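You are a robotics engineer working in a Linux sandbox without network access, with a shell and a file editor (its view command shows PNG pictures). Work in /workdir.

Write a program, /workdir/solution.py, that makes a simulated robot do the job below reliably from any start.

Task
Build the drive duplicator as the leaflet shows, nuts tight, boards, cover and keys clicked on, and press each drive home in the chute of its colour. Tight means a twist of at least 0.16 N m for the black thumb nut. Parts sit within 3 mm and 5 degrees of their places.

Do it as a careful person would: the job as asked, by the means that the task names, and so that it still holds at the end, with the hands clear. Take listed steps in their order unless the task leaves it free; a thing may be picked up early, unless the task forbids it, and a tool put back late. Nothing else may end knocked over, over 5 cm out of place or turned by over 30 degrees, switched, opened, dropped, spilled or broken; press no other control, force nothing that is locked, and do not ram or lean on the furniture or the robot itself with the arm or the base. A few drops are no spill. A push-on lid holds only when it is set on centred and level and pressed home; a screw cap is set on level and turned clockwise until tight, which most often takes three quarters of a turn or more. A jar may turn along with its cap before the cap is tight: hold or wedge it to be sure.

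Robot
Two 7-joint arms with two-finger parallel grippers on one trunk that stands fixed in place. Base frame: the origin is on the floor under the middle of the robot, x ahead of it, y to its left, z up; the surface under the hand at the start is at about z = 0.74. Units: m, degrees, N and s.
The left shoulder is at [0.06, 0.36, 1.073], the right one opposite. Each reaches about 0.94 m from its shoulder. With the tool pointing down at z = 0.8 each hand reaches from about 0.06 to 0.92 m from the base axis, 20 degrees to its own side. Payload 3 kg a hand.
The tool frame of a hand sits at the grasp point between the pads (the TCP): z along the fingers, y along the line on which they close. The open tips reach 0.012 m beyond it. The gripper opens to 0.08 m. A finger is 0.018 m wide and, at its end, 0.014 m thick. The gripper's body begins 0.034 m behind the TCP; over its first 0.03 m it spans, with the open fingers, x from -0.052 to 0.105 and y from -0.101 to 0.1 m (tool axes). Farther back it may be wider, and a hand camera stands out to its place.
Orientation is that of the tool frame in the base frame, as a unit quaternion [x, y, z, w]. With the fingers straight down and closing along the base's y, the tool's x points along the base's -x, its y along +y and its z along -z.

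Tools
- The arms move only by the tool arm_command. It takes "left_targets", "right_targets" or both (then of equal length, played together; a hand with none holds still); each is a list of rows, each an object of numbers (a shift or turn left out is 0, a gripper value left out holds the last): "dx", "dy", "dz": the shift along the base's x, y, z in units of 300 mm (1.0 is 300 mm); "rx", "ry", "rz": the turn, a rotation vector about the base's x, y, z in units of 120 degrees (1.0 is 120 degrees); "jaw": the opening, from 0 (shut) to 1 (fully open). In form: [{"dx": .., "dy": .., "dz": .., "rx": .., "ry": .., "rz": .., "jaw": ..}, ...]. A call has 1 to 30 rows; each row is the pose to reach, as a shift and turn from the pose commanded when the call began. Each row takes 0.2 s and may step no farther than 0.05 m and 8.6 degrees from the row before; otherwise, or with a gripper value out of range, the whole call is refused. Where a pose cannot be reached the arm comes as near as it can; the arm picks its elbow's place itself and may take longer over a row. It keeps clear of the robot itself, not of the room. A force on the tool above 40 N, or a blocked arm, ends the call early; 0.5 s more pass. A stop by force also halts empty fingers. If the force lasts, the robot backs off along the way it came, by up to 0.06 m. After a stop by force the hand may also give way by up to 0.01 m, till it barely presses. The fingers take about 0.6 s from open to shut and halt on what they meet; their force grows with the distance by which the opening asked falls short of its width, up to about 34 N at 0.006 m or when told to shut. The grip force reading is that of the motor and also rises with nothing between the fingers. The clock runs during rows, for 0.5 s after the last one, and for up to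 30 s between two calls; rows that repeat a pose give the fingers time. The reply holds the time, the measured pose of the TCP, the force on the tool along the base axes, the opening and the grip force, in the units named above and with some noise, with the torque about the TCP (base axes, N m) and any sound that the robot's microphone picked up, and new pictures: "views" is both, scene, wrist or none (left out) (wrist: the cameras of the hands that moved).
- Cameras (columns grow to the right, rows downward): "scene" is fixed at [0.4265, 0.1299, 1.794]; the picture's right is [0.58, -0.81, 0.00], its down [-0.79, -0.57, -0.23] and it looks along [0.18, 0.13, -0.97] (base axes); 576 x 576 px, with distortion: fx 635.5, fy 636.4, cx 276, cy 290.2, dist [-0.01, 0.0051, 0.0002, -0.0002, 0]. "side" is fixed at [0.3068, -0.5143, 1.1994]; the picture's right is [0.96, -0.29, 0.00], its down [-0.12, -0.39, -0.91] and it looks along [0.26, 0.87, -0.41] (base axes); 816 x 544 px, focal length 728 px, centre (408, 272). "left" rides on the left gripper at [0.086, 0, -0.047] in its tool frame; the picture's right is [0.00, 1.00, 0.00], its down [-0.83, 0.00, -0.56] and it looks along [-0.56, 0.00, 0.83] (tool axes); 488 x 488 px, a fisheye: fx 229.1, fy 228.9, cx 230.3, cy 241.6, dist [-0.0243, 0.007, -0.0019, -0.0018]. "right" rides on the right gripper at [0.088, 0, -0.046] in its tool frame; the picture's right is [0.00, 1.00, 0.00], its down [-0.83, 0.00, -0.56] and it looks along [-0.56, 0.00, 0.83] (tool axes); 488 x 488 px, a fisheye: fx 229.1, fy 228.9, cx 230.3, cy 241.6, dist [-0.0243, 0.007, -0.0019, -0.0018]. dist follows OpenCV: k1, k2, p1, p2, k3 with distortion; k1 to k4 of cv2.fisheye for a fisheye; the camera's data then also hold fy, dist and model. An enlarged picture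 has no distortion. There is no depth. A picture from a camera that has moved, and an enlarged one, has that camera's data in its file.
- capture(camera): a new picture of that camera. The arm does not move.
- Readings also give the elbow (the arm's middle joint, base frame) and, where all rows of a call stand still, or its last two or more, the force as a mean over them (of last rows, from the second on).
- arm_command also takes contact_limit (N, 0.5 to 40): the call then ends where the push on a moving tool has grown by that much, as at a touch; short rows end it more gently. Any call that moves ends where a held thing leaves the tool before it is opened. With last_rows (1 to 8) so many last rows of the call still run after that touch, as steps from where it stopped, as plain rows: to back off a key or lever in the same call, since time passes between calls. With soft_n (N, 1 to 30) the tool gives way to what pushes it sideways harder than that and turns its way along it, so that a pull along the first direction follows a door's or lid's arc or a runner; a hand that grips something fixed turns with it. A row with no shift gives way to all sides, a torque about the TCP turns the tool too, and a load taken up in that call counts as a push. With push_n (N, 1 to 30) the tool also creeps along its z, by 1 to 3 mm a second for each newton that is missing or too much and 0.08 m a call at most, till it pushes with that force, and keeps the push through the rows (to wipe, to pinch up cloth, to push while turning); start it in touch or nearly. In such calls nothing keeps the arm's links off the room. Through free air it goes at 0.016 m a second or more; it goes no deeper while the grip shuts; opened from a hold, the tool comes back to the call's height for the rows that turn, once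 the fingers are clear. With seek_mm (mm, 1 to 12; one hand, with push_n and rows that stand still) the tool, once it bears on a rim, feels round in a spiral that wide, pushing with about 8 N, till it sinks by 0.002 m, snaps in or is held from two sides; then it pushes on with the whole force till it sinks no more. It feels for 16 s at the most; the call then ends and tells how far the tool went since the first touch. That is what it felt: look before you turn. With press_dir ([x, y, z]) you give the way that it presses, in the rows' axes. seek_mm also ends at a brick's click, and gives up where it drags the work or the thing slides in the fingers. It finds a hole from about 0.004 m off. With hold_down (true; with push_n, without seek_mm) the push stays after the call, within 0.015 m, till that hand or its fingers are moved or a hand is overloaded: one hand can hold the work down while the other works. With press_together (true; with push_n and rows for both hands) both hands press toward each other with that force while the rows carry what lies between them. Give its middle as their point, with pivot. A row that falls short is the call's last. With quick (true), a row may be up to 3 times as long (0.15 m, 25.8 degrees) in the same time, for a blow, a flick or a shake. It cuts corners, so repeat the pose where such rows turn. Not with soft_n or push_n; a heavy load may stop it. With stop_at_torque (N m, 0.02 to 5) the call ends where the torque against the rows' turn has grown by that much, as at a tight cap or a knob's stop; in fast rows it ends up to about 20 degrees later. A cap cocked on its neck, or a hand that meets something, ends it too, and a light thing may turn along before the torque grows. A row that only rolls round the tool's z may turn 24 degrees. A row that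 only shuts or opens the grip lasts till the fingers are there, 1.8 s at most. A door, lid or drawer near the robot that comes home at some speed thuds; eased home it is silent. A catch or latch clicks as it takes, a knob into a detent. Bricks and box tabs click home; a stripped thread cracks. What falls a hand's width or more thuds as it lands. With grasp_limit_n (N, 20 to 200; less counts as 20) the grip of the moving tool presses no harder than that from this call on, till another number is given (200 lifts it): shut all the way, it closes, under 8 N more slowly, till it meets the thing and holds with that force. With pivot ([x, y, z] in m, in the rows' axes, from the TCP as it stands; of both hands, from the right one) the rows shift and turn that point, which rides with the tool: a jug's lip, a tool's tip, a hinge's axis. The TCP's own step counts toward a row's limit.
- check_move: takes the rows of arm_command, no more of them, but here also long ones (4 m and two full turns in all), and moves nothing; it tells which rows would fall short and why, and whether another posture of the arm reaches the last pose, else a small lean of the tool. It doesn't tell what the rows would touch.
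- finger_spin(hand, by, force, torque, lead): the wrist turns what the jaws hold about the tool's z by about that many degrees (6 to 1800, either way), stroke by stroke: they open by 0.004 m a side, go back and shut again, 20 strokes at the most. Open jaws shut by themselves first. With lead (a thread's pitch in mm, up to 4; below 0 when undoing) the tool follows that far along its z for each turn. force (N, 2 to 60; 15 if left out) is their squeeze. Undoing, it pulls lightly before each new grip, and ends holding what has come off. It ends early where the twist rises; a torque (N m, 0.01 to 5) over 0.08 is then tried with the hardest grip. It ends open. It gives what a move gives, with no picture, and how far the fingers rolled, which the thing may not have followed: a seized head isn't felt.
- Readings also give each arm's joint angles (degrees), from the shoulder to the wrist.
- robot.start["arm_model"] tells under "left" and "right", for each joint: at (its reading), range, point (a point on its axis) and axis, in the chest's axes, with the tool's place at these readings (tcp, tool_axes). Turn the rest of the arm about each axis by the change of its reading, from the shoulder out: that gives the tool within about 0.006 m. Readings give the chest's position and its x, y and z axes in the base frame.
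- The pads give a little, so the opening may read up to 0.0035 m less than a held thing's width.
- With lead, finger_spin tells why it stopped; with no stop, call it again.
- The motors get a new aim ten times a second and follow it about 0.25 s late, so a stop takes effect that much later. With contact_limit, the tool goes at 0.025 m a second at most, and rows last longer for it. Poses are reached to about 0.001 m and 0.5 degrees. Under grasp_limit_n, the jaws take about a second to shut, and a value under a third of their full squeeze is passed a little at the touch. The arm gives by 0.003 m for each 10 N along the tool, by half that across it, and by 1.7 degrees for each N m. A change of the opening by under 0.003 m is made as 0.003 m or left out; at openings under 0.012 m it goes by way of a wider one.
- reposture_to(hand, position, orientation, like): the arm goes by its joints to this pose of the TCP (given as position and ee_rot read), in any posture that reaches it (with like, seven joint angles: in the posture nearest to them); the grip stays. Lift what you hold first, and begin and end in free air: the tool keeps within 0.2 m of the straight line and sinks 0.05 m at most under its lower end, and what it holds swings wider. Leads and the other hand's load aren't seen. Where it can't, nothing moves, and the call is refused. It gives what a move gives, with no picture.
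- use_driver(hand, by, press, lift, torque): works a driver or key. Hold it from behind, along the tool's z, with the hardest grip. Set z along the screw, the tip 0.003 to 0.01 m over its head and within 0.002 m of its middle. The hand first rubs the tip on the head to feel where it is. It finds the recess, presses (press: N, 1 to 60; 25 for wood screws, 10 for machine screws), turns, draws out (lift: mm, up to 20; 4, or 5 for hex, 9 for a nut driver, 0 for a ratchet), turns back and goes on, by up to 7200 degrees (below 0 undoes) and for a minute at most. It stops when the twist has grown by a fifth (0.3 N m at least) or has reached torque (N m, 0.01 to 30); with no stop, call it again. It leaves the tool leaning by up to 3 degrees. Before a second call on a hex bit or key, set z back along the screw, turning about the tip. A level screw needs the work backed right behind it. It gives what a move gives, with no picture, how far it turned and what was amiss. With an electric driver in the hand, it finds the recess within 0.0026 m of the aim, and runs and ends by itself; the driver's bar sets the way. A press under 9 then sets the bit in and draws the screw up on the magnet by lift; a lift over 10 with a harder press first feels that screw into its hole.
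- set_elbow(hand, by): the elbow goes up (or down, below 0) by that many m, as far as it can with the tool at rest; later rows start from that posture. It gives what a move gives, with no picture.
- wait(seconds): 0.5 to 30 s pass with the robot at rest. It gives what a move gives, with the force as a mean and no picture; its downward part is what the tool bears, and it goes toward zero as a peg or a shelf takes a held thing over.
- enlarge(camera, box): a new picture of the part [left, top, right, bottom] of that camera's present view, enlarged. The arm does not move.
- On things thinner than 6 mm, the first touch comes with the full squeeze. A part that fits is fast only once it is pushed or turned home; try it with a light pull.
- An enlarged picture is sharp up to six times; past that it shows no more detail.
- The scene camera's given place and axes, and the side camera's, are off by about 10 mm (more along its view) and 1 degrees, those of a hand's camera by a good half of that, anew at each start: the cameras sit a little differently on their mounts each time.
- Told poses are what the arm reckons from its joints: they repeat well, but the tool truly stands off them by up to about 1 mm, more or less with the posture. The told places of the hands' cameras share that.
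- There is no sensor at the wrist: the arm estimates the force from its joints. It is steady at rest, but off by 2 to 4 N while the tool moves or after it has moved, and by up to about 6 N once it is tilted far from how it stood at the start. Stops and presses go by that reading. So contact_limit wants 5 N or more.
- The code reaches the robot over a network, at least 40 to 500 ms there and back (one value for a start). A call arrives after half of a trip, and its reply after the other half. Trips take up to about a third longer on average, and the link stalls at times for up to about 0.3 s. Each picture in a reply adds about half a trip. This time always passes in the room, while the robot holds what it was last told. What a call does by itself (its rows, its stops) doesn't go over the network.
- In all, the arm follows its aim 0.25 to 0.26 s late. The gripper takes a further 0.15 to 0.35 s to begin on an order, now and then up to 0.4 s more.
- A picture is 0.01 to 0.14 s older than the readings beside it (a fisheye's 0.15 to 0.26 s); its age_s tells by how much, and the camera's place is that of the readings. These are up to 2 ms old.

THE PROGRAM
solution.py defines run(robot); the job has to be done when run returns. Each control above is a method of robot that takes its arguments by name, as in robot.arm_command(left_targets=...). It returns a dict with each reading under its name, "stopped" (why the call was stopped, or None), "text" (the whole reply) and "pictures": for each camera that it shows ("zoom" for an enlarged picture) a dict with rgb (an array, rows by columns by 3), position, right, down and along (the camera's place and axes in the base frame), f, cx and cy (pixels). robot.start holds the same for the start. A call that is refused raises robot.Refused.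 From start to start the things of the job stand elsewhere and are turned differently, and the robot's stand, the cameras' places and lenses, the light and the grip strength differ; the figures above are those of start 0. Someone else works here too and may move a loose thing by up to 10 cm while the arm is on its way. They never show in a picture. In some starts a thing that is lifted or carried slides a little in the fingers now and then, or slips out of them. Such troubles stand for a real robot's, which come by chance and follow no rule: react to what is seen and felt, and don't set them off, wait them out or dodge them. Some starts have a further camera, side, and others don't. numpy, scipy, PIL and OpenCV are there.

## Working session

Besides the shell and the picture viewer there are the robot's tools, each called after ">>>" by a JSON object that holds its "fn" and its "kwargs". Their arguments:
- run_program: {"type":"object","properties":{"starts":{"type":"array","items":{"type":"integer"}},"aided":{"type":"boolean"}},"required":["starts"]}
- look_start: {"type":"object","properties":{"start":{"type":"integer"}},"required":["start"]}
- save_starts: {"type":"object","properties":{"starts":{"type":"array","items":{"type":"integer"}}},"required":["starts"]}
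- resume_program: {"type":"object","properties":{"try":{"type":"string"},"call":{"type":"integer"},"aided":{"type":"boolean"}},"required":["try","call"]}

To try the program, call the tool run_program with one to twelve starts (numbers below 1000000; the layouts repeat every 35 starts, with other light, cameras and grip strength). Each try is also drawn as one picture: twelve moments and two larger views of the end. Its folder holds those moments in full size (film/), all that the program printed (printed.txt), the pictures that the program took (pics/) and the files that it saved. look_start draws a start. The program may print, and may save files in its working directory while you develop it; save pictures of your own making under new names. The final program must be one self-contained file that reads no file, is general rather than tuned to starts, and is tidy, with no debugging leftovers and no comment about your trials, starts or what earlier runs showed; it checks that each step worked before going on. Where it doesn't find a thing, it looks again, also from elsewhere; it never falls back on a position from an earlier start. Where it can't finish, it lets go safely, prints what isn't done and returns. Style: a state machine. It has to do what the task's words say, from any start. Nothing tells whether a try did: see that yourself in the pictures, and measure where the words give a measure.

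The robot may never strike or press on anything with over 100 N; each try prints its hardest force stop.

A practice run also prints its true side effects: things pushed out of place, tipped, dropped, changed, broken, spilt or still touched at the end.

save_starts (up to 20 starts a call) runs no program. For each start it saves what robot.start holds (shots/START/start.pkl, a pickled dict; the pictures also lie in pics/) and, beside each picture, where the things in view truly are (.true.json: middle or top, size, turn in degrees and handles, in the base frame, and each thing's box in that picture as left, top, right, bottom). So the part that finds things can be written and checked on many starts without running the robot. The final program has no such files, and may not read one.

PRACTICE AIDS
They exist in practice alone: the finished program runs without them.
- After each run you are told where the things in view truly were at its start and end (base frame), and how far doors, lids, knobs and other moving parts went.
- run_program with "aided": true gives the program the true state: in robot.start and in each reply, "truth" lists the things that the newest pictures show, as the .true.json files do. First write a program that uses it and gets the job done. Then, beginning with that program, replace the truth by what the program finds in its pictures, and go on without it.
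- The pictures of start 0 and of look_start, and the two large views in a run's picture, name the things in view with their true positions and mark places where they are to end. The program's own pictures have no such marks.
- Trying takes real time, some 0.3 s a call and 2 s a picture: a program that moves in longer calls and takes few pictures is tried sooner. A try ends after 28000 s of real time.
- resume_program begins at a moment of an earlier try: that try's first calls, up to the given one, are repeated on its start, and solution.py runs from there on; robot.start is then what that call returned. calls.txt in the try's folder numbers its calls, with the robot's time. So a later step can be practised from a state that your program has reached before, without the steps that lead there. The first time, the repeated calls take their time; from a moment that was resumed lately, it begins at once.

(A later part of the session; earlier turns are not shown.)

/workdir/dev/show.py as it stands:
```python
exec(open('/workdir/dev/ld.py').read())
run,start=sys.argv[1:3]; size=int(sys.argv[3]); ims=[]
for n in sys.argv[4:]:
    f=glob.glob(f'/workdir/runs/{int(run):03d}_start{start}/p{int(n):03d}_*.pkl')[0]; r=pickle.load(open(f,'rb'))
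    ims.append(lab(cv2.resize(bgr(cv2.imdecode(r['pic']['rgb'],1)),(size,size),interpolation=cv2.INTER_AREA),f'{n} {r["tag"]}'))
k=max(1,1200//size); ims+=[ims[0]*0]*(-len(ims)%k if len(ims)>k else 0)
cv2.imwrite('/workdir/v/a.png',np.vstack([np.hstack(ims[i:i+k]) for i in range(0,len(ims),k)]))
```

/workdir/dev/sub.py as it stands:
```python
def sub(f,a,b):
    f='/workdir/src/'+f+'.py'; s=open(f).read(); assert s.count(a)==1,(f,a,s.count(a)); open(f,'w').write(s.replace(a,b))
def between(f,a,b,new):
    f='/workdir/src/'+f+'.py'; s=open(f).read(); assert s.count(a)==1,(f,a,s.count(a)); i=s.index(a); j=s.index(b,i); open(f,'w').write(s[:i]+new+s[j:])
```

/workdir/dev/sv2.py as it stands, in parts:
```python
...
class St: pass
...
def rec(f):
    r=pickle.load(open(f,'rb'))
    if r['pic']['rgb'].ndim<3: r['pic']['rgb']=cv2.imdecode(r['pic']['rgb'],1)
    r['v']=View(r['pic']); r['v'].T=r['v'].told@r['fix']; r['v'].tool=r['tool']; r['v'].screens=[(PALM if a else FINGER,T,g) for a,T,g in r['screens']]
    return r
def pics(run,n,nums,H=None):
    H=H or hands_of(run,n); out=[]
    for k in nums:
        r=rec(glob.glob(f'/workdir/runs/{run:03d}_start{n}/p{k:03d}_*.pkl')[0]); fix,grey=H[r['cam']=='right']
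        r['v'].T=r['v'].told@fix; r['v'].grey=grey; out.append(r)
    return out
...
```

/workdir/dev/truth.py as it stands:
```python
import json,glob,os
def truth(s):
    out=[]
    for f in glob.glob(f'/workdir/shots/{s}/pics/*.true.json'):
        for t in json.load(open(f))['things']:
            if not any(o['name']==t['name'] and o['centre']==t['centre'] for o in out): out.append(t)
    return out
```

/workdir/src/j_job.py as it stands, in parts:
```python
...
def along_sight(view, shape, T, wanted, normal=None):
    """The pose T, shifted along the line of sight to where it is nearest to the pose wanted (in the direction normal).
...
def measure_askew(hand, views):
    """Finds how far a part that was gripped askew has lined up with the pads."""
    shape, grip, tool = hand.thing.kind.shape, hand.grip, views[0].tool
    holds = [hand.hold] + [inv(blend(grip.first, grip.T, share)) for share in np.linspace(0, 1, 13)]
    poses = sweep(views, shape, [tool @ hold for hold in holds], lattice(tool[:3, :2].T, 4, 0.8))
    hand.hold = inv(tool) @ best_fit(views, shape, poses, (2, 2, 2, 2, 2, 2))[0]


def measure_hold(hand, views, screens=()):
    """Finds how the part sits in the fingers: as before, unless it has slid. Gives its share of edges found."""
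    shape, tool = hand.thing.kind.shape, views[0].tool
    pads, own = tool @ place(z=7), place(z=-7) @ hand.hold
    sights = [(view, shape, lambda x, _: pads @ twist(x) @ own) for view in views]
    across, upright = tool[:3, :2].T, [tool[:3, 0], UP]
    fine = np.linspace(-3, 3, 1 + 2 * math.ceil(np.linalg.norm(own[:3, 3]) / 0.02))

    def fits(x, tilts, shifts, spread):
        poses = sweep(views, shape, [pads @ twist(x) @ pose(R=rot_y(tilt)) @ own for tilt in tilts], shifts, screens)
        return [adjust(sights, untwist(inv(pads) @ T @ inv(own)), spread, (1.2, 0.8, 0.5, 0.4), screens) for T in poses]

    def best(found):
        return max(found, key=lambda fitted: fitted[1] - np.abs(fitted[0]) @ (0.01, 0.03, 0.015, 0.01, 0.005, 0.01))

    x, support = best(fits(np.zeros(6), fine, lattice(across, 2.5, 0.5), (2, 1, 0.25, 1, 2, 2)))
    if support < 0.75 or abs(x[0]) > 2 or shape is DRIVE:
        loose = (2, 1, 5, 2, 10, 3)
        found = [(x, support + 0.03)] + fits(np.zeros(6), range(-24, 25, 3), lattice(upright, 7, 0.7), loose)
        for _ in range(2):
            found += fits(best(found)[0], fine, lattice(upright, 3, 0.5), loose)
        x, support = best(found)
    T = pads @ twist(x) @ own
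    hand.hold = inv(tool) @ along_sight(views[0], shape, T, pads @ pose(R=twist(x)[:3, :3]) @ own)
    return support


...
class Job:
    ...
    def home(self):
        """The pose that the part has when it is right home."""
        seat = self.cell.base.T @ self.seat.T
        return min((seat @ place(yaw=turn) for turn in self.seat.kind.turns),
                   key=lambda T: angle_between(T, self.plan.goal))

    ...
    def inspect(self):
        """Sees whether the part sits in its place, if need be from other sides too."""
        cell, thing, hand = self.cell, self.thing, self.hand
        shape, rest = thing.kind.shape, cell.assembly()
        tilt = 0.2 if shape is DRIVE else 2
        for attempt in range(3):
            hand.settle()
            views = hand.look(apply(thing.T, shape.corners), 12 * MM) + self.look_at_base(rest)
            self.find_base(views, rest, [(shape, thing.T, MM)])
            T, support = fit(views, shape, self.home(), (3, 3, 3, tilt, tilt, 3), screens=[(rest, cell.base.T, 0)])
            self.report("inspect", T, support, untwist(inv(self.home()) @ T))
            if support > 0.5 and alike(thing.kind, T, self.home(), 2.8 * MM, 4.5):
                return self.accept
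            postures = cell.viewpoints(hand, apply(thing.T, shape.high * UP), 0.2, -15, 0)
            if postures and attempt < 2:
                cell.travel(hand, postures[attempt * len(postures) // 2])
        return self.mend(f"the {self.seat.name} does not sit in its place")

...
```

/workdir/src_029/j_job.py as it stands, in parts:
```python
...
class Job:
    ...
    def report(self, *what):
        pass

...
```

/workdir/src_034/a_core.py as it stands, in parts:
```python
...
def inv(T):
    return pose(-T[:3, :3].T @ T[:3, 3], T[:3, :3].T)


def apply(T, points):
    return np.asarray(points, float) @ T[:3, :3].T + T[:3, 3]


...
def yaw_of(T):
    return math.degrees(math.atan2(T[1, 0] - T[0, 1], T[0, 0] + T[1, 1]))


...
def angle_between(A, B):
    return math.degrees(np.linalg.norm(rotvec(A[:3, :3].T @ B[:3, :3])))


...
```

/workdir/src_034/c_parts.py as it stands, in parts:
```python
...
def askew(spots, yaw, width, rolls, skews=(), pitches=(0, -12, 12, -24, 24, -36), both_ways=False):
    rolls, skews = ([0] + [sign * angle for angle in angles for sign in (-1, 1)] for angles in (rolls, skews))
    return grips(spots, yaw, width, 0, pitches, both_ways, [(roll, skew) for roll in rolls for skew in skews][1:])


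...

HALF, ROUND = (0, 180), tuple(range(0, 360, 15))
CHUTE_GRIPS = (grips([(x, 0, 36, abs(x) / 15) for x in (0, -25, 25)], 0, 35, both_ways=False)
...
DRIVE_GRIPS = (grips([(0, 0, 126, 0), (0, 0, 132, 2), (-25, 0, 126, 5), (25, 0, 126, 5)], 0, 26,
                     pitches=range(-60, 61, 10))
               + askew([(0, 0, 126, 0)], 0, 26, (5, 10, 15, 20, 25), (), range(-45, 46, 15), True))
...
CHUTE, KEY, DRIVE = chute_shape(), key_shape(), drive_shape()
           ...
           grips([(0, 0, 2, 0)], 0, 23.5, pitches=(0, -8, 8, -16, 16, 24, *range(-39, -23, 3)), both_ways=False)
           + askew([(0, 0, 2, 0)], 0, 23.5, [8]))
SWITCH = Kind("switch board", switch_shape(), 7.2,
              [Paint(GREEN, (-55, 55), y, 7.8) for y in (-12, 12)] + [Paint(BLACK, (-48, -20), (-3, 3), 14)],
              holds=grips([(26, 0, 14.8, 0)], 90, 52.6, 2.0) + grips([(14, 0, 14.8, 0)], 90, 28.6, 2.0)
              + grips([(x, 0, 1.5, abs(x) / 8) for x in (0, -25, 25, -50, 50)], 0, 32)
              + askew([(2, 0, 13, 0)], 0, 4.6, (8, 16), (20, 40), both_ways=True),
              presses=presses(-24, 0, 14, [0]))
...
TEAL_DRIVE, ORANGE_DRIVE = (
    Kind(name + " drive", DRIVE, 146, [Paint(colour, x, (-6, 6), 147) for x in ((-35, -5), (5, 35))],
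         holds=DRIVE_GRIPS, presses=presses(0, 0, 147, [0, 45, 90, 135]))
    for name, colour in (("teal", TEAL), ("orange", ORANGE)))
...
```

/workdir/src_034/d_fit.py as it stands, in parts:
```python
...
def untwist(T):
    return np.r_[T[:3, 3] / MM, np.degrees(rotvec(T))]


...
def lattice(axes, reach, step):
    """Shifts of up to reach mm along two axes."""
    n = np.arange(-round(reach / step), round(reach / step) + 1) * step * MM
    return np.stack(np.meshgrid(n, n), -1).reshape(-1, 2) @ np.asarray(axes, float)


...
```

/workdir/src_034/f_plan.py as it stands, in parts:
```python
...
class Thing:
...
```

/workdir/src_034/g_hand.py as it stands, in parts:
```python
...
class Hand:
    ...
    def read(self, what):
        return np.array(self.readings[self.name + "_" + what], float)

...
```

```bash
cd /workdir; cat src/d_fit.py | sed -n 1,178p | grep -n "def " ; dev/lg.sh 35 47 'drive|align|touch|seek|TROUBLE' 60 220 | tail -40; cat dev/sv2.py | head -50
```

```text
3:def tones(rgb):
8:def total(image):
12:def sample(image, uv):
20:def smoothed(view, sigma):
24:def directions(image, faint):
33:def edge_directions(view, sigma):
37:def hidden(points, eye, screens):
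49:    def __init__(self, view, shape, T, screens=(), most=420):
68:    def steps(self, reach):
79:    def match(self, reach):
96:    def misses(self, T):
99:    def support(self):
105:def twist(x):
110:def untwist(T):
114:def adjust(sights, x, spread, reaches, screens=()):
140:def fit(views, shape, T, spread, reaches=(2.0, 1.0, 0.5, 0.4), screens=(), prior=None):
151:def lattice(axes, reach, step):
157:def sweep(views, shape, poses, shifts, screens=(), count=3):
177:def best_fit(views, shape, poses, spread, reaches=(1.5, 1.0, 0.5, 0.4), screens=()):
exec(open('/workdir/dev/feas2.py').read().split("if __name__")[0])
import hashlib,os
class St: pass
SURVEYS=[(22,n) for n in (9,10,11,12,13,14,15)]+[(23,n) for n in (17,20,22,23,27)]+[(26,n) for n in (16,18,19,21,24,25,26)]+[(28,n) for n in range(28,35)]+[(32,n) for n in (35,37,38,39,40,42,43)]
def hands_of(run,n):
    f=f'/workdir/runs/{run:03d}_start{n}/cell01.pkl'
    if os.path.exists(f): return pickle.load(open(f,'rb'))['hands']
    st=Fake(n).start
    return pickle.load(open('/workdir/dev/cache/%s.pkl'%hashlib.md5(repr(np.round(np.r_[st['left_position'],st['right_position'],st['pictures']['scene']['position']],3).tolist()).encode()).hexdigest()[:10],'rb'))['hands']
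def rec(f):
    r=pickle.load(open(f,'rb'))
    if r['pic']['rgb'].ndim<3: r['pic']['rgb']=cv2.imdecode(r['pic']['rgb'],1)
    r['v']=View(r['pic']); r['v'].T=r['v'].told@r['fix']; r['v'].tool=r['tool']; r['v'].screens=[(PALM if a else FINGER,T,g) for a,T,g in r['screens']]
    return r
def pics(run,n,nums,H=None):
    H=H or hands_of(run,n); out=[]
    for k in nums:
        r=rec(glob.glob(f'/workdir/runs/{run:03d}_start{n}/p{k:03d}_*.pkl')[0]); fix,grey=H[r['cam']=='right']
        r['v'].T=r['v'].told@fix; r['v'].grey=grey; out.append(r)
    return out
def stations_of(run,n):
    R=pics(run,n,range(72)); out=[]
    for k in range(0,72,12):
        s=St(); s.wholes=[R[k+i]['v'] for i in (0,10,11)]; s.zooms=[r['v'] for r in R[k+1:k+10]]; out.append(s)
    return out
def true_things(n): return [Thing(NAMES[t['name']],pose([*t['centre'][:2],t['foot_top_z'][0]],rot_z(t['yaw']))) for t in truth(n%35) if t['name'] in NAMES]
def cell_of(run,n,k):
    D=f'/workdir/runs/{run:03d}_start{n}/'; C=pickle.load(open(D+'cell%02d.pkl'%k,'rb')); C1=pickle.load(open(D+'cell01.pkl','rb'))
    cell=Cell(Fake(n%35)); K={k.name:k for k in NAMES.values()}; th=[]
    for name,T,seat,relays,perched in C['things']:
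        kind=K[name.split('/')[0]]
        if '/' in name: kind=[l for l in LIES if l.part is kind][int(name[-1])]
        t=Thing(kind,T); t.seat,t.relays,t.perched=None if seat is None else SEATS[seat],relays,perched; th.append(t)
    cell.base,*cell.things=th; cell.clutter,cell.wall,cell.surveyed,cell.mishaps=C1['clutter'],C['wall'],True,C['mishaps']
    return cell,[SEATS[i] for i in C['seats']]
```

```bash
cd /workdir; grep -n "drive" runs/035_start47/log.txt | cut -c1-200 | tail; L=$(grep -n "== teal drive" runs/035_start47/log.txt | head -1 | cut -d: -f1); tail -n +$L runs/035_start47/log.txt | grep -v "^    #" | cut -c1-220 | head -50; ls runs/035_start47 | grep -E "align|insert" | tail -30 | tr '\n' ' '; sed -n 151,178p src/d_fit.py
```

```text
42:!! face orange drive lead 0.79 pics 0 err [0]
544:== orange drive -> orange drive right cost 0.65 w 26.00 at [  2.  -0. 139.] z [-0.17  0.   -0.98] askew 0 call 1080 pic 322 t 1785
589:== teal drive -> teal drive right cost 20.75 w 26.00 at [  3.  -0. 140.] z [-0.26  0.   -0.97] askew 10 call 1130 pic 330 t 1865
602:!! TROUBLE in pick : the teal drive did not come up
607:!! face teal drive lead 0.83 pics 0 err [0]
608:!! after recover: [('source drive', [885, -118, 817], -91.0, 0)] missing []
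609:== teal drive -> teal drive right cost 24.84 w 26.00 at [  3.   0. 140.] z [-0.26  0.   -0.97] askew 15 call 1170 pic 352 t 1928
687:!! TROUBLE in insert : the teal drive did not go into its place
694:!! after recover: [('source drive', [633, 62, 888], 0.0, 7), ('source drive', [641, 124, 941], 99.0, 20), ('source drive', [617, 70, 996], -160.0, 0), ('source drive', [536, 112, 996], -140.0, 0)]
703:== teal drive -> teal drive left cost 2.71 w 26.00 at [  0.   0. 138.] z [ 0.  0. -1.] askew 0 call 1323 pic 415 t 2343
== teal drive -> teal drive right cost 20.75 w 26.00 at [  3.  -0. 140.] z [-0.26  0.   -0.97] askew 10 call 1130 pic 330 t 1865
   #1131 1425.5 l repo  [ 449.4  200.  1103.6] F [ 1.5 -1.8  0.8] w40.0 g0 
   #1132 1427.4 l repo  [ 249.8  380.1 1219.9] F [ 0.3 -0.4 -0.2] w40.0 g0 
   #1133 1429.2 r repo  [ 456.2 -359.2 1099.4] F [-0.5 -1.8 -0.2] w30.0 g0 
   #1134 1431.1 r repo  [ 662.2 -238.  1018.7] F [-2.1 -0.7  0.6] w30.0 g0 
   #1135 1434.1 r repo  [ 867.6 -117.1  939.2] F [-0.3 -1.8 -0.4] w30.0 g0 
   #1136 1435.5 r arm_  [ 867.6 -117.2  939. ] F [-0.3 -1.5 -0.1] w40.2 g0 
  sight 0.60 0.93 true-est [ 0.1 -7.1  2.3] y0.8 foot4.0
  level true-est [ 0.1 -7.1  2.3] y0.8 foot4.0 inB [ 218. -128.    4.] y-88.0
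   #1139 1436.8 r arm_  [ 868.8 -111.7  939.1] F [-1.6 -0.8 -0.3] w40.2 g0 
   #1140 1440.3 r arm_ {'contact_limit': 7.0} [ 868.9 -111.8  879.9] F [-0.9 -0.4 -1. ] w40.2 g0 
   #1141 1441.7 r arm_  [ 867.2 -112.   880.4] F [-2.6 -1.8 -0.6] w28.9 g36 
   #1142 1442.9 r arm_  [ 869.4 -111.8  936.5] F [-1.1 -2.5  0.9] w0.0 g27  STOP: stopped in row 2 (right hand): the held thing left the tool; the commanded pose is now the
!! TROUBLE in pick : the teal drive did not come up
   #1145 1446.0 r arm_  [ 869.  -111.9  990.9] F [-0.3 -1.  -0.4] w0.0 g27 
   #1146 1448.8 r repo  [ 737.4 -151.6 1066.5] F [-0.6 -1.6  0.6] w0.0 g27 
   #1147 1450.3 r arm_  [ 737.7 -151.7 1066.5] F [-0.7 -0.8  0.4] w79.9 g0 
   #1159 1453.8 r repo  [ 650.8 -114.1 1066.4] F [-0.4 -1.8 -0.5] w79.9 g0 
!! face teal drive lead 0.83 pics 0 err [0]
!! after recover: [('source drive', [885, -118, 817], -91.0, 0)] missing []
== teal drive -> teal drive right cost 24.84 w 26.00 at [  3.   0. 140.] z [-0.26  0.   -0.97] askew 15 call 1170 pic 352 t 1928
   #1171 1480.3 r repo  [ 794.2 -102.2 1023.8] F [-0.7 -1.2 -1.1] w79.9 g0 
   #1172 1484.3 r repo  [ 883.1 -121.2  939.4] F [-0.8 -1.5  0.6] w79.9 g0 
   #1173 1485.6 r arm_  [ 883.  -121.2  939.4] F [-0.8 -1.5  0.6] w42.1 g0 
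  sight 0.93 0.48 true-est [0.8 1.1 0.4] y0.2 foot4.0
  level true-est [0.8 1.1 0.4] y0.2 foot4.0 inB [ 234. -132.    4.] y-91.0
   #1175 1486.6 r arm_  [ 883.8 -122.3  939.4] F [-1.4 -1.1 -0.5] w42.1 g0 
   #1176 1490.2 r arm_ {'contact_limit': 7.0} [ 884.1 -122.2  883.3] F [-0.4 -2.2  0.1] w42.1 g0 
   #1177 1492.0 r arm_  [ 882.9 -122.4  884.1] F [-3.3 -2.9  1.7] w30.5 g35 
   #1178 1493.5 r arm_  [ 883.8 -122.   937.9] F [-1.2 -1.6 -6.2] w25.9 g34 
  gauge [ 0.49  1.39 -0.63  6.29  0.16  0.01] true-est [ 7.3 -3.3 -8.8] y-2.6 foot52.0 inB [ 251. -136.   52.] y-96.0
   #1182 1496.3 r repo  [ 864.2 -127.4 1098.5] F [-0.4 -2.3 -6.5] w25.9 g34 
   #1183 1498.9 r repo  [ 653.9   61.9 1100.3] F [-1.4  0.2 -6.7] w25.9 g34 
   #1184 1500.3 r repo  [653.1  61.7 961.3] F [-0.4 -0.8 -6.5] w25.9 g33 
  align 0.72 0.83 [ 1.060e+00  1.900e+00 -1.320e+00  5.560e+00 -1.126e+01  1.000e-02] true-est [-10.6   5.  -12.8] y-1.4 foot73.0 base true-est [0.1 0.4 0.3] y-0.2 foot0.0
   #1192 1507.2 r arm_  [653.9  61.  961.2] F [-2.9 -0.5 -6.9] w25.9 g34 
   #1193 1509.1 r arm_ {'contact_limit': 7.0} [655.2  61.6 950.1] F [-1.9 -1.  -3.6] w25.9 g34  STOP: stopped in row 5 (right hand): the force on the tool changed by as much as was asked; the 
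   #1194 1510.0 r arm_  [653.7  60.8 957. ] F [-2.  -1.  -6.6] w25.9 g34 
  align 0.74 0.84 [  1.36   1.78  -0.94   4.66 -10.57  -0.08] true-est [-10.6   4.6 -11.1] y-0.8 foot68.0 base true-est [-0.1  0.2  0.6] y-0.2 foot0.0
   #1199 1514.0 r arm_  [653.8  61.  957.4] F [-2.  -0.9 -6.6] w25.9 g33 
   #1200 1515.7 r arm_ {'contact_limit': 7.0} [654.   61.  949.9] F [-2.6 -0.8 -5.2] w25.9 g34  STOP: stopped in row 4 (right hand): the force on the tool changed by as much as was asked; the 
   #1201 1516.5 r arm_  [654.1  59.9 957. ] F [-1.6 -1.  -9.1] w25.9 g34 
  align 0.74 0.84 [  1.47   1.82  -0.85   3.58 -10.6   -0.43] true-est [-10.6   2.6 -11.6] y-0.8 foot68.0 base true-est [-0.1  0.1  0.8] y-0.3 foot0.0
   #1206 1520.7 r arm_  [653.3  60.7 957.3] F [-1.3 -1.6 -6.8] w25.9 g34 
   #1207 1522.5 r arm_ {'contact_limit': 7.0} [654.   60.1 949.9] F [-2.7 -1.7 -2.8] w25.9 g34  STOP: stopped in row 4 (right hand): the force on the tool changed by as much as was asked; the 
   #1208 1523.5 r arm_  [653.2  60.  957.6] F [-2.1 -1.6 -5.4] w25.9 g33 
  align 0.80 0.73 [  1.02   2.15  -1.53   3.76 -12.41  -0.79] true-est [-12.8   3.  -11.8] y-1.1 foot68.0 base true-est [0.3 0.3 0.4] y-0.3 foot0.0
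   #1213 1527.4 r arm_  [652.5  59.3 958. ] F [-2.  -0.9 -6.4] w25.9 g34 
   #1214 1529.0 r arm_ {'contact_limit': 7.0} [652.6  59.9 949.8] F [-1.8 -1.4 -5. ] w25.9 g34  STOP: stopped in row 4 (right hand): the force on the tool changed by as much as was asked; the 
   #1215 1530.0 r arm_  [652.4  59.8 957.1] F [-2.3 -0.8 -7.1] w25.9 g34 
p373_align.pkl p374_align.pkl p375_align.pkl p376_align.pkl p377_align.pkl p378_align.pkl p379_align.pkl p380_align.pkl p381_align.pkl p382_align.pkl p383_align.pkl p384_align.pkl p385_align.pkl p386_align.pkl p387_align.pkl p388_align.pkl p389_align.pkl p390_align.pkl p391_align.pkl p392_align.pkl p416_align.pkl p417_align.pkl p418_align.pkl p419_align.pkl p420_align.pkl p421_align.pkl p422_align.pkl p423_align.pkl p424_align.pkl p425_align.pkl def lattice(axes, reach, step):
    """Shifts of up to reach mm along two axes."""
    n = np.arange(-round(reach / step), round(reach / step) + 1) * step * MM
    return np.stack(np.meshgrid(n, n), -1).reshape(-1, 2) @ np.asarray(axes, float)


def sweep(views, shape, poses, shifts, screens=(), count=3):
    """Tries each pose at each shift, and gives the few at which the pictures' edges run most like the shape's."""
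    found = []
    for T in poses:
        score, weight = np.zeros(len(shifts)), 1e-6
        for view in views:
            o = Outline(view, shape, T, screens, 200)
            if len(o.index) < 8:
                continue
            sigma = 0.7 if o.scale < 2 else 1.4 if o.scale < 5 else 2.8
            world = apply(T, o.points)
            slope = np.stack([view.project(world + 2 * MM * e) - o.uv for e in np.eye(3)], 1) / (2 * MM)
            edges = sample(edge_directions(view, sigma), o.uv[:, None] + shifts @ slope)
            x, y = o.normal.T
            score += np.einsum("nkc,nc->k", edges, np.stack([x * x - y * y, 2 * x * y], 1) * o.weight[:, None])
            weight += o.weight.sum()
        found.append((score.max() / weight, shifted(T, shifts[score.argmax()])))
    return [T for _, T in sorted(found, key=lambda f: -f[0])[:count]]


def best_fit(views, shape, poses, spread, reaches=(1.5, 1.0, 0.5, 0.4), screens=()):
    return max((fit(views, shape, T, spread, reaches, screens) for T in poses), key=lambda found: found[1])
```

```bash
cd /workdir; cat > /tmp/ed2.py <<'EOF'
exec(open('/workdir/dev/sub.py').read())
sub('j_job','''        loose = (2, 1, 5, 2, 10, 3)
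        found = [(x, support + 0.03)] + fits(np.zeros(6), range(-24, 25, 3), lattice(upright, 7, 0.7), loose)
''','''        loose, slides = (2, 1, 5, 2, 10, 3), lattice(upright, 15, 1) if shape is DRIVE else lattice(upright, 7, 0.7)
        found = [(x, support + 0.03)] + fits(np.zeros(6), range(-24, 25, 3), slides, loose)
''')
sub('j_job','''            self.report("inspect", T, support''','''            T = along_sight(views[0], shape, T, self.home()) if thing.kind.round else T
            self.report("inspect", T, support''')
sub('c_parts','''HALF, ROUND = (0, 180), tuple(range(0, 360, 15))''','''HALF, ROUND = (0, 180), tuple(range(0, 360, 10))''')
sub('c_parts','''           + askew([(0, 0, 2, 0)], 0, 23.5, [8]))
SWITCH''','''           + askew([(0, 0, 2, 0)], 0, 23.5, [8], pitches=(0, -12, 12, -24, 24, -30, -33, -36)))
SWITCH''')
EOF
python3 /tmp/ed2.py; head -20 dev/feas2.py; cat > dev/t79.py <<'EOF'
exec(open('/workdir/dev/sv2.py').read().split("if __name__")[0])
import time
for f in sorted(glob.glob('/workdir/runs/035_start47/p3[5-9]*')):
    r=rec(f); t=[t for t in r['truth'] if t['name']=='source drive']
    print(f[-16:],r['cam'],(r['tool'][:3,3]*1e3).round(0),r['v'].f[0].round(),t and (t[0]['centre'],t[0]['yaw'],t[0]['tilt'],t[0]['foot_top_z']))
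EOF
python3 dev/t79.py
```

```text
exec(open('/workdir/dev/ld.py').read())
exec(open('/workdir/dev/truth.py').read())
import time
NAMES={'duplicator base':BASE,'orange drive chute':ORANGE_CHUTE,'teal drive chute':TEAL_CHUTE,'clamp bar':CLAMP,'connector board':CONNECTOR,'target drive':ORANGE_DRIVE,'source drive':TEAL_DRIVE,'black thumb nut':NUT,'switch board':SWITCH,'display module':DISPLAY,'switch cover':COVER,'white key cap':WHITE_KEY,'red key cap':RED_KEY,'yellow key cap':YELLOW_KEY}
class Fake:
    class Refused(Exception): pass
    def __init__(s,n): s.start=pickle.load(open(f'/workdir/shots/{n}/start.pkl','rb'))
def make(n):
    cell=Cell(Fake(n))
    th=[Thing(NAMES[t['name']],pose([*t['centre'][:2],t['foot_top_z'][0]],rot_z(t['yaw']))) for t in truth(n) if t['name'] in NAMES]
    cell.base=[t for t in th if t.kind is BASE][0]; cell.things=[t for t in th if t.kind is not BASE]
    cell.surveyed=True
    ymax=max(apply(t.T,t.kind.shape.corners)[:,1].max() for t in th)
    cell.wall=min(w for w in (.52,.572,.622,.672,9) if w>ymax)+.028
    cell.clutter=np.vstack([apply(t.T,RACK.skin()) for t in cell.things if t.kind.shape is DRIVE])
    import hashlib,os
    st=cell.hands[0].robot.start
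    f='/workdir/dev/cache/%s.pkl'%hashlib.md5(repr(np.round(np.r_[st['left_position'],st['right_position'],st['pictures']['scene']['position']],3).tolist()).encode()).hexdigest()[:10]
    if os.path.exists(f):
        C=pickle.load(open(f,'rb')); K={k.name:k for k in NAMES.values()}; est=[Thing(K[n],T) for n,T in C['things']]Traceback (most recent call last):
  File "/workdir/dev/t79.py", line 1, in <module>
    exec(open('/workdir/dev/sv2.py').read().split("if __name__")[0])
    ~~~~^^^^^^^^^^^^^^^^^^^^^^^^^^^^^^^^^^^^^^^^^^^^^^^^^^^^^^^^^^^^
  File "<string>", line 1
    exec(open('/workdir/dev/feas2.py').read().split("
                                                    ^
SyntaxError: unterminated string literal (detected at line 1)
```

```bash
cd /workdir; sed -i '1s/.*/exec(open("\/workdir\/dev\/sv2.py").read())/' dev/t79.py; python3 dev/t79.py
```

```text
p350_recover.pkl right [ 649. -114. 1066.] 658.0 ([0.885, -0.118, 0.817], -91.0, 0, [0.744, 0.891])
p351_recover.pkl right [ 649. -114. 1066.] 672.0 ([0.885, -0.118, 0.817], -91.0, 0, [0.744, 0.891])
7/p352_sight.pkl right [ 882. -122.  939.] 399.0 ([0.885, -0.118, 0.817], -91.0, 0, [0.744, 0.891])
47/p353_pick.pkl right [ 883. -123.  938.] 584.0 ([0.902, -0.122, 0.869], -96.0, 15, [0.792, 0.946])
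47/p354_pick.pkl right [ 883. -123.  938.] 400.0 ([0.902, -0.122, 0.869], -96.0, 15, [0.792, 0.946])
7/p355_align.pkl right [654.  61. 961.] 576.0 ([0.653, 0.069, 0.891], -2.0, 8, [0.813, 0.969])
7/p356_align.pkl right [654.  61. 961.] 403.0 ([0.653, 0.069, 0.891], -2.0, 8, [0.813, 0.969])
7/p357_align.pkl right [654.  61. 961.] 576.0 ([0.653, 0.069, 0.891], -2.0, 8, [0.813, 0.969])
7/p358_align.pkl right [654.  61. 961.] 403.0 ([0.653, 0.069, 0.891], -2.0, 8, [0.813, 0.969])
7/p359_align.pkl right [654.  61. 961.] 378.0 ([0.653, 0.069, 0.891], -2.0, 8, [0.813, 0.969])
7/p360_align.pkl right [654.  61. 957.] 618.0 ([0.639, 0.068, 0.888], -1.0, 9, [0.808, 0.969])
7/p361_align.pkl right [654.  61. 957.] 371.0 ([0.639, 0.068, 0.888], -1.0, 9, [0.808, 0.969])
7/p362_align.pkl right [654.  61. 957.] 416.0 ([0.639, 0.068, 0.888], -1.0, 9, [0.808, 0.969])
7/p363_align.pkl right [655.  60. 957.] 620.0 ([0.639, 0.067, 0.889], -1.0, 9, [0.808, 0.969])
7/p364_align.pkl right [655.  60. 957.] 380.0 ([0.639, 0.067, 0.889], -1.0, 9, [0.808, 0.969])
7/p365_align.pkl right [655.  60. 957.] 417.0 ([0.639, 0.067, 0.889], -1.0, 9, [0.808, 0.969])
7/p366_align.pkl right [654.  60. 957.] 620.0 ([0.639, 0.066, 0.889], -1.0, 9, [0.808, 0.969])
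7/p367_align.pkl right [654.  60. 957.] 370.0 ([0.639, 0.066, 0.889], -1.0, 9, [0.808, 0.969])
7/p368_align.pkl right [654.  60. 957.] 420.0 ([0.639, 0.066, 0.889], -1.0, 9, [0.808, 0.969])
7/p369_align.pkl right [652.  56. 947.] 616.0 ([0.639, 0.06, 0.878], -1.0, 7, [0.799, 0.957])
7/p370_align.pkl right [652.  56. 947.] 197.0 ([0.639, 0.06, 0.878], -1.0, 7, [0.799, 0.957])
7/p371_align.pkl right [652.  56. 947.] 386.0 ([0.639, 0.06, 0.878], -1.0, 7, [0.799, 0.957])
7/p372_align.pkl right [654.  61. 949.] 619.0 ([0.64, 0.065, 0.88], -1.0, 7, [0.801, 0.959])
7/p373_align.pkl right [654.  61. 949.] 374.0 ([0.64, 0.065, 0.88], -1.0, 7, [0.801, 0.959])
7/p374_align.pkl right [654.  61. 949.] 394.0 ([0.64, 0.065, 0.88], -1.0, 7, [0.801, 0.959])
7/p375_align.pkl right [653.  60. 956.] 616.0 ([0.639, 0.064, 0.887], -1.0, 7, [0.808, 0.967])
7/p376_align.pkl right [653.  60. 956.] 197.0 ([0.639, 0.064, 0.887], -1.0, 7, [0.808, 0.967])
7/p377_align.pkl right [653.  60. 956.] 416.0 ([0.639, 0.064, 0.887], -1.0, 7, [0.808, 0.967])
7/p378_align.pkl right [652.  60. 956.] 616.0 ([0.638, 0.064, 0.887], -1.0, 7, [0.808, 0.967])
7/p379_align.pkl right [652.  60. 956.] 197.0 ([0.638, 0.064, 0.887], -1.0, 7, [0.808, 0.967])
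7/p380_align.pkl right [652.  60. 956.] 421.0 ([0.638, 0.064, 0.887], -1.0, 7, [0.808, 0.967])
7/p381_align.pkl right [648.  59. 948.] 619.0 ([0.634, 0.061, 0.878], 1.0, 7, [0.799, 0.958])
7/p382_align.pkl right [648.  59. 948.] 365.0 ([0.634, 0.061, 0.878], 1.0, 7, [0.799, 0.958])
7/p383_align.pkl right [648.  59. 948.] 392.0 ([0.634, 0.061, 0.878], 1.0, 7, [0.799, 0.958])
7/p384_align.pkl right [648.  59. 945.] 616.0 ([0.634, 0.061, 0.876], 1.0, 7, [0.797, 0.955])
7/p385_align.pkl right [648.  59. 945.] 197.0 ([0.634, 0.061, 0.876], 1.0, 7, [0.797, 0.955])
7/p386_align.pkl right [648.  59. 945.] 378.0 ([0.634, 0.061, 0.876], 1.0, 7, [0.797, 0.955])
7/p387_align.pkl right [649.  59. 945.] 618.0 ([0.635, 0.061, 0.876], 0.0, 7, [0.797, 0.956])
7/p388_align.pkl right [649.  59. 945.] 374.0 ([0.635, 0.061, 0.876], 0.0, 7, [0.797, 0.956])
7/p389_align.pkl right [649.  59. 945.] 379.0 ([0.635, 0.061, 0.876], 0.0, 7, [0.797, 0.956])
7/p390_align.pkl right [650.  59. 944.] 617.0 ([0.635, 0.061, 0.875], 0.0, 7, [0.796, 0.955])
7/p391_align.pkl right [650.  59. 944.] 197.0 ([0.635, 0.061, 0.875], 0.0, 7, [0.796, 0.955])
7/p392_align.pkl right [650.  59. 944.] 377.0 ([0.635, 0.061, 0.875], 0.0, 7, [0.796, 0.955])
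p393_recover.pkl right [ 609.   68. 1066.] 229.0 ([0.617, 0.07, 0.996], -160.0, 0, [0.922, 1.07])
p394_recover.pkl right [ 609.   68. 1066.] 252.0 ([0.617, 0.07, 0.996], -160.0, 0, [0.922, 1.07])
p395_recover.pkl right [ 609.   68. 1066.] 648.0 ([0.617, 0.07, 0.996], -160.0, 0, [0.922, 1.07])
p396_recover.pkl right [ 609.   68. 1066.] 669.0 ([0.617, 0.07, 0.996], -160.0, 0, [0.922, 1.07])
p397_recover.pkl right [ 609.   68. 1066.] 495.0 ([0.617, 0.07, 0.996], -160.0, 0, [0.922, 1.07])
p398_recover.pkl right [ 609.   68. 1066.] 870.0 ([0.617, 0.07, 0.996], -160.0, 0, [0.922, 1.07])
p399_recover.pkl right [ 609.   68. 1066.] 888.0 ([0.617, 0.07, 0.996], -160.0, 0, [0.922, 1.07])
```

```bash
cd /workdir; cat > dev/t79.py <<'EOF'
exec(open("/workdir/dev/sv2.py").read())
import time
gs=[g for g in DRIVE_GRIPS if abs(angle_between(g.T,g.first)-15)<1 and np.allclose(g.T[:3,2],[-.26,0,-.97],atol=.02)]
print(len(gs),[(g.T[:3,0].round(2),g.first[:3,2].round(2)) for g in gs])
def err(h,R):
    T=R[0]['tool']@h.hold; t=[t for t in R[0]['truth'] if t['name']=='source drive'][0]
    return ((np.array(t['centre'])-apply(T,DRIVE.middle))*1e3).round(1),'tilt',t['tilt'],round(math.degrees(math.acos(T[2,2]))),'yaw',t['yaw'],round(yaw_of(T)),untwist(h.hold@h.grip.T).round(1)
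for g in gs:
    h=St(); h.thing=Thing(TEAL_DRIVE,np.eye(4)); h.grip=g; h.hold=inv(g.T)
    R=pics(35,47,[353,354]); measure_askew(h,[r['v'] for r in R]); print('askew',*err(h,R))
    for nums in ([355,356],[357,358,359],[360,361,362],[363,364,365]):
        R=pics(35,47,nums); t0=time.time(); s=measure_hold(h,[r['v'] for r in R]); print(nums,'%.2f'%s,*err(h,R),'%.1fs'%(time.time()-t0))
EOF
python3 dev/t79.py; python3 dev/show.py 35 47 500 353 354 357 358
```

```text
4 [(array([-0.97,  0.  ,  0.26]), array([-0.25,  0.26, -0.93])), (array([-0.97,  0.  ,  0.26]), array([-0.25, -0.26, -0.93])), (array([ 0.97, -0.  , -0.26]), array([-0.25, -0.26, -0.93])), (array([ 0.97, -0.  , -0.26]), array([-0.25,  0.26, -0.93]))]
askew [ 2.6  0.2 -4.2] tilt 15 14 yaw -96.0 -95 [-0.8  0.9  0.4  0.5 -0.7  0. ]
[355, 356] 0.82 [-10.4   0.4  -5. ] tilt 8 13 yaw -2.0 -2 [  0.4   0.9   0.4   0.6 -10.8   0. ] 0.6s
[357, 358, 359] 0.81 [-11.9   0.6  -5.5] tilt 8 14 yaw -2.0 -2 [  0.2   0.8   0.1   0.7 -11.9   0.1] 0.8s
[360, 361, 362] 0.78 [-10.9   1.2  -3. ] tilt 9 4 yaw -1.0 -2 [  0.6   0.9   0.6   0.8 -10.8   0.2] 0.9s
[363, 364, 365] 0.80 [-11.1   0.7  -2.4] tilt 9 4 yaw -1.0 -2 [  0.5   0.8   0.5   0.9 -10.8   0.2] 0.9s
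askew [-3.9 -5.4 -8.4] tilt 15 19 yaw -96.0 -96 [ 4.9  1.3 -0.3 -5.1  0.1 -0.3]
[355, 356] 0.60 [ 1.5 -4.8 -7.2] tilt 8 11 yaw -2.0 -2 [ 4.5  1.2 -0.8 -3.6 -3.6 -0.6] 0.6s
[357, 358, 359] 0.81 [-2.4 -4.2 -7.8] tilt 8 12 yaw -2.0 -2 [ 3.9  0.7 -1.5 -3.5 -6.3 -1. ] 0.9s
[360, 361, 362] 0.83 [-4.4 -4.3 -7.5] tilt 9 10 yaw -1.0 -2 [ 3.8  0.8 -1.6 -3.9 -6.7 -1.2] 0.9s
[363, 364, 365] 0.83 [-4.8 -5.7 -7.1] tilt 9 11 yaw -1.0 -2 [ 3.8  0.9 -1.7 -4.5 -6.8 -1.5] 0.9s
askew [ 19.9 -24.9  -7.8] tilt 15 30 yaw -96.0 89 [-4.6 -1.1  0.6 14.7 -0.3 -0.6]
[355, 356] 0.54 [21.5 17.6 -8.8] tilt 8 28 yaw -2.0 -180 [-4.5 -0.7  0.4 14.7 -3.  -0.1] 0.6s
[357, 358, 359] 0.53 [14.5 18.  -7.2] tilt 8 22 yaw -2.0 179 [-4.3 -0.5 -0.5 15.2 -9.6  0.9] 1.0s
[360, 361, 362] 0.58 [ 8.4 20.7 -8.8] tilt 9 32 yaw -1.0 -180 [ -6.7  -2.1  -0.8  15.6 -11.4   0.9] 1.0s
[363, 364, 365] 0.59 [ 7.1 19.  -7.9] tilt 9 31 yaw -1.0 180 [ -7.   -1.3  -1.   15.3 -12.2   1. ] 1.0s
askew [  3.3 -27.7 -11.4] tilt 15 34 yaw -96.0 89 [-1.  -2.5  0.2 -1.4 -0.1 -0.3]
[355, 356] 0.70 [ 41.6   2.5 -21. ] tilt 8 46 yaw -2.0 -178 [-3.2 -2.6  0.6 -1.4 16.5 -0.3] 0.5s
[357, 358, 359] 0.66 [ 42.    2.1 -21.2] tilt 8 47 yaw -2.0 -178 [-3.2 -2.4  0.7 -1.7 16.9 -0.7] 0.8s
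[360, 361, 362] 0.57 [ 37.    3.5 -30. ] tilt 9 59 yaw -1.0 -179 [-3.  -2.8  0.7 -1.3 17.1 -0.4] 0.7s
[363, 364, 365] 0.56 [ 36.    3.2 -29. ] tilt 9 58 yaw -1.0 -179 [-3.5 -2.8  0.4 -1.1 16.6 -0.6] 0.7s
```

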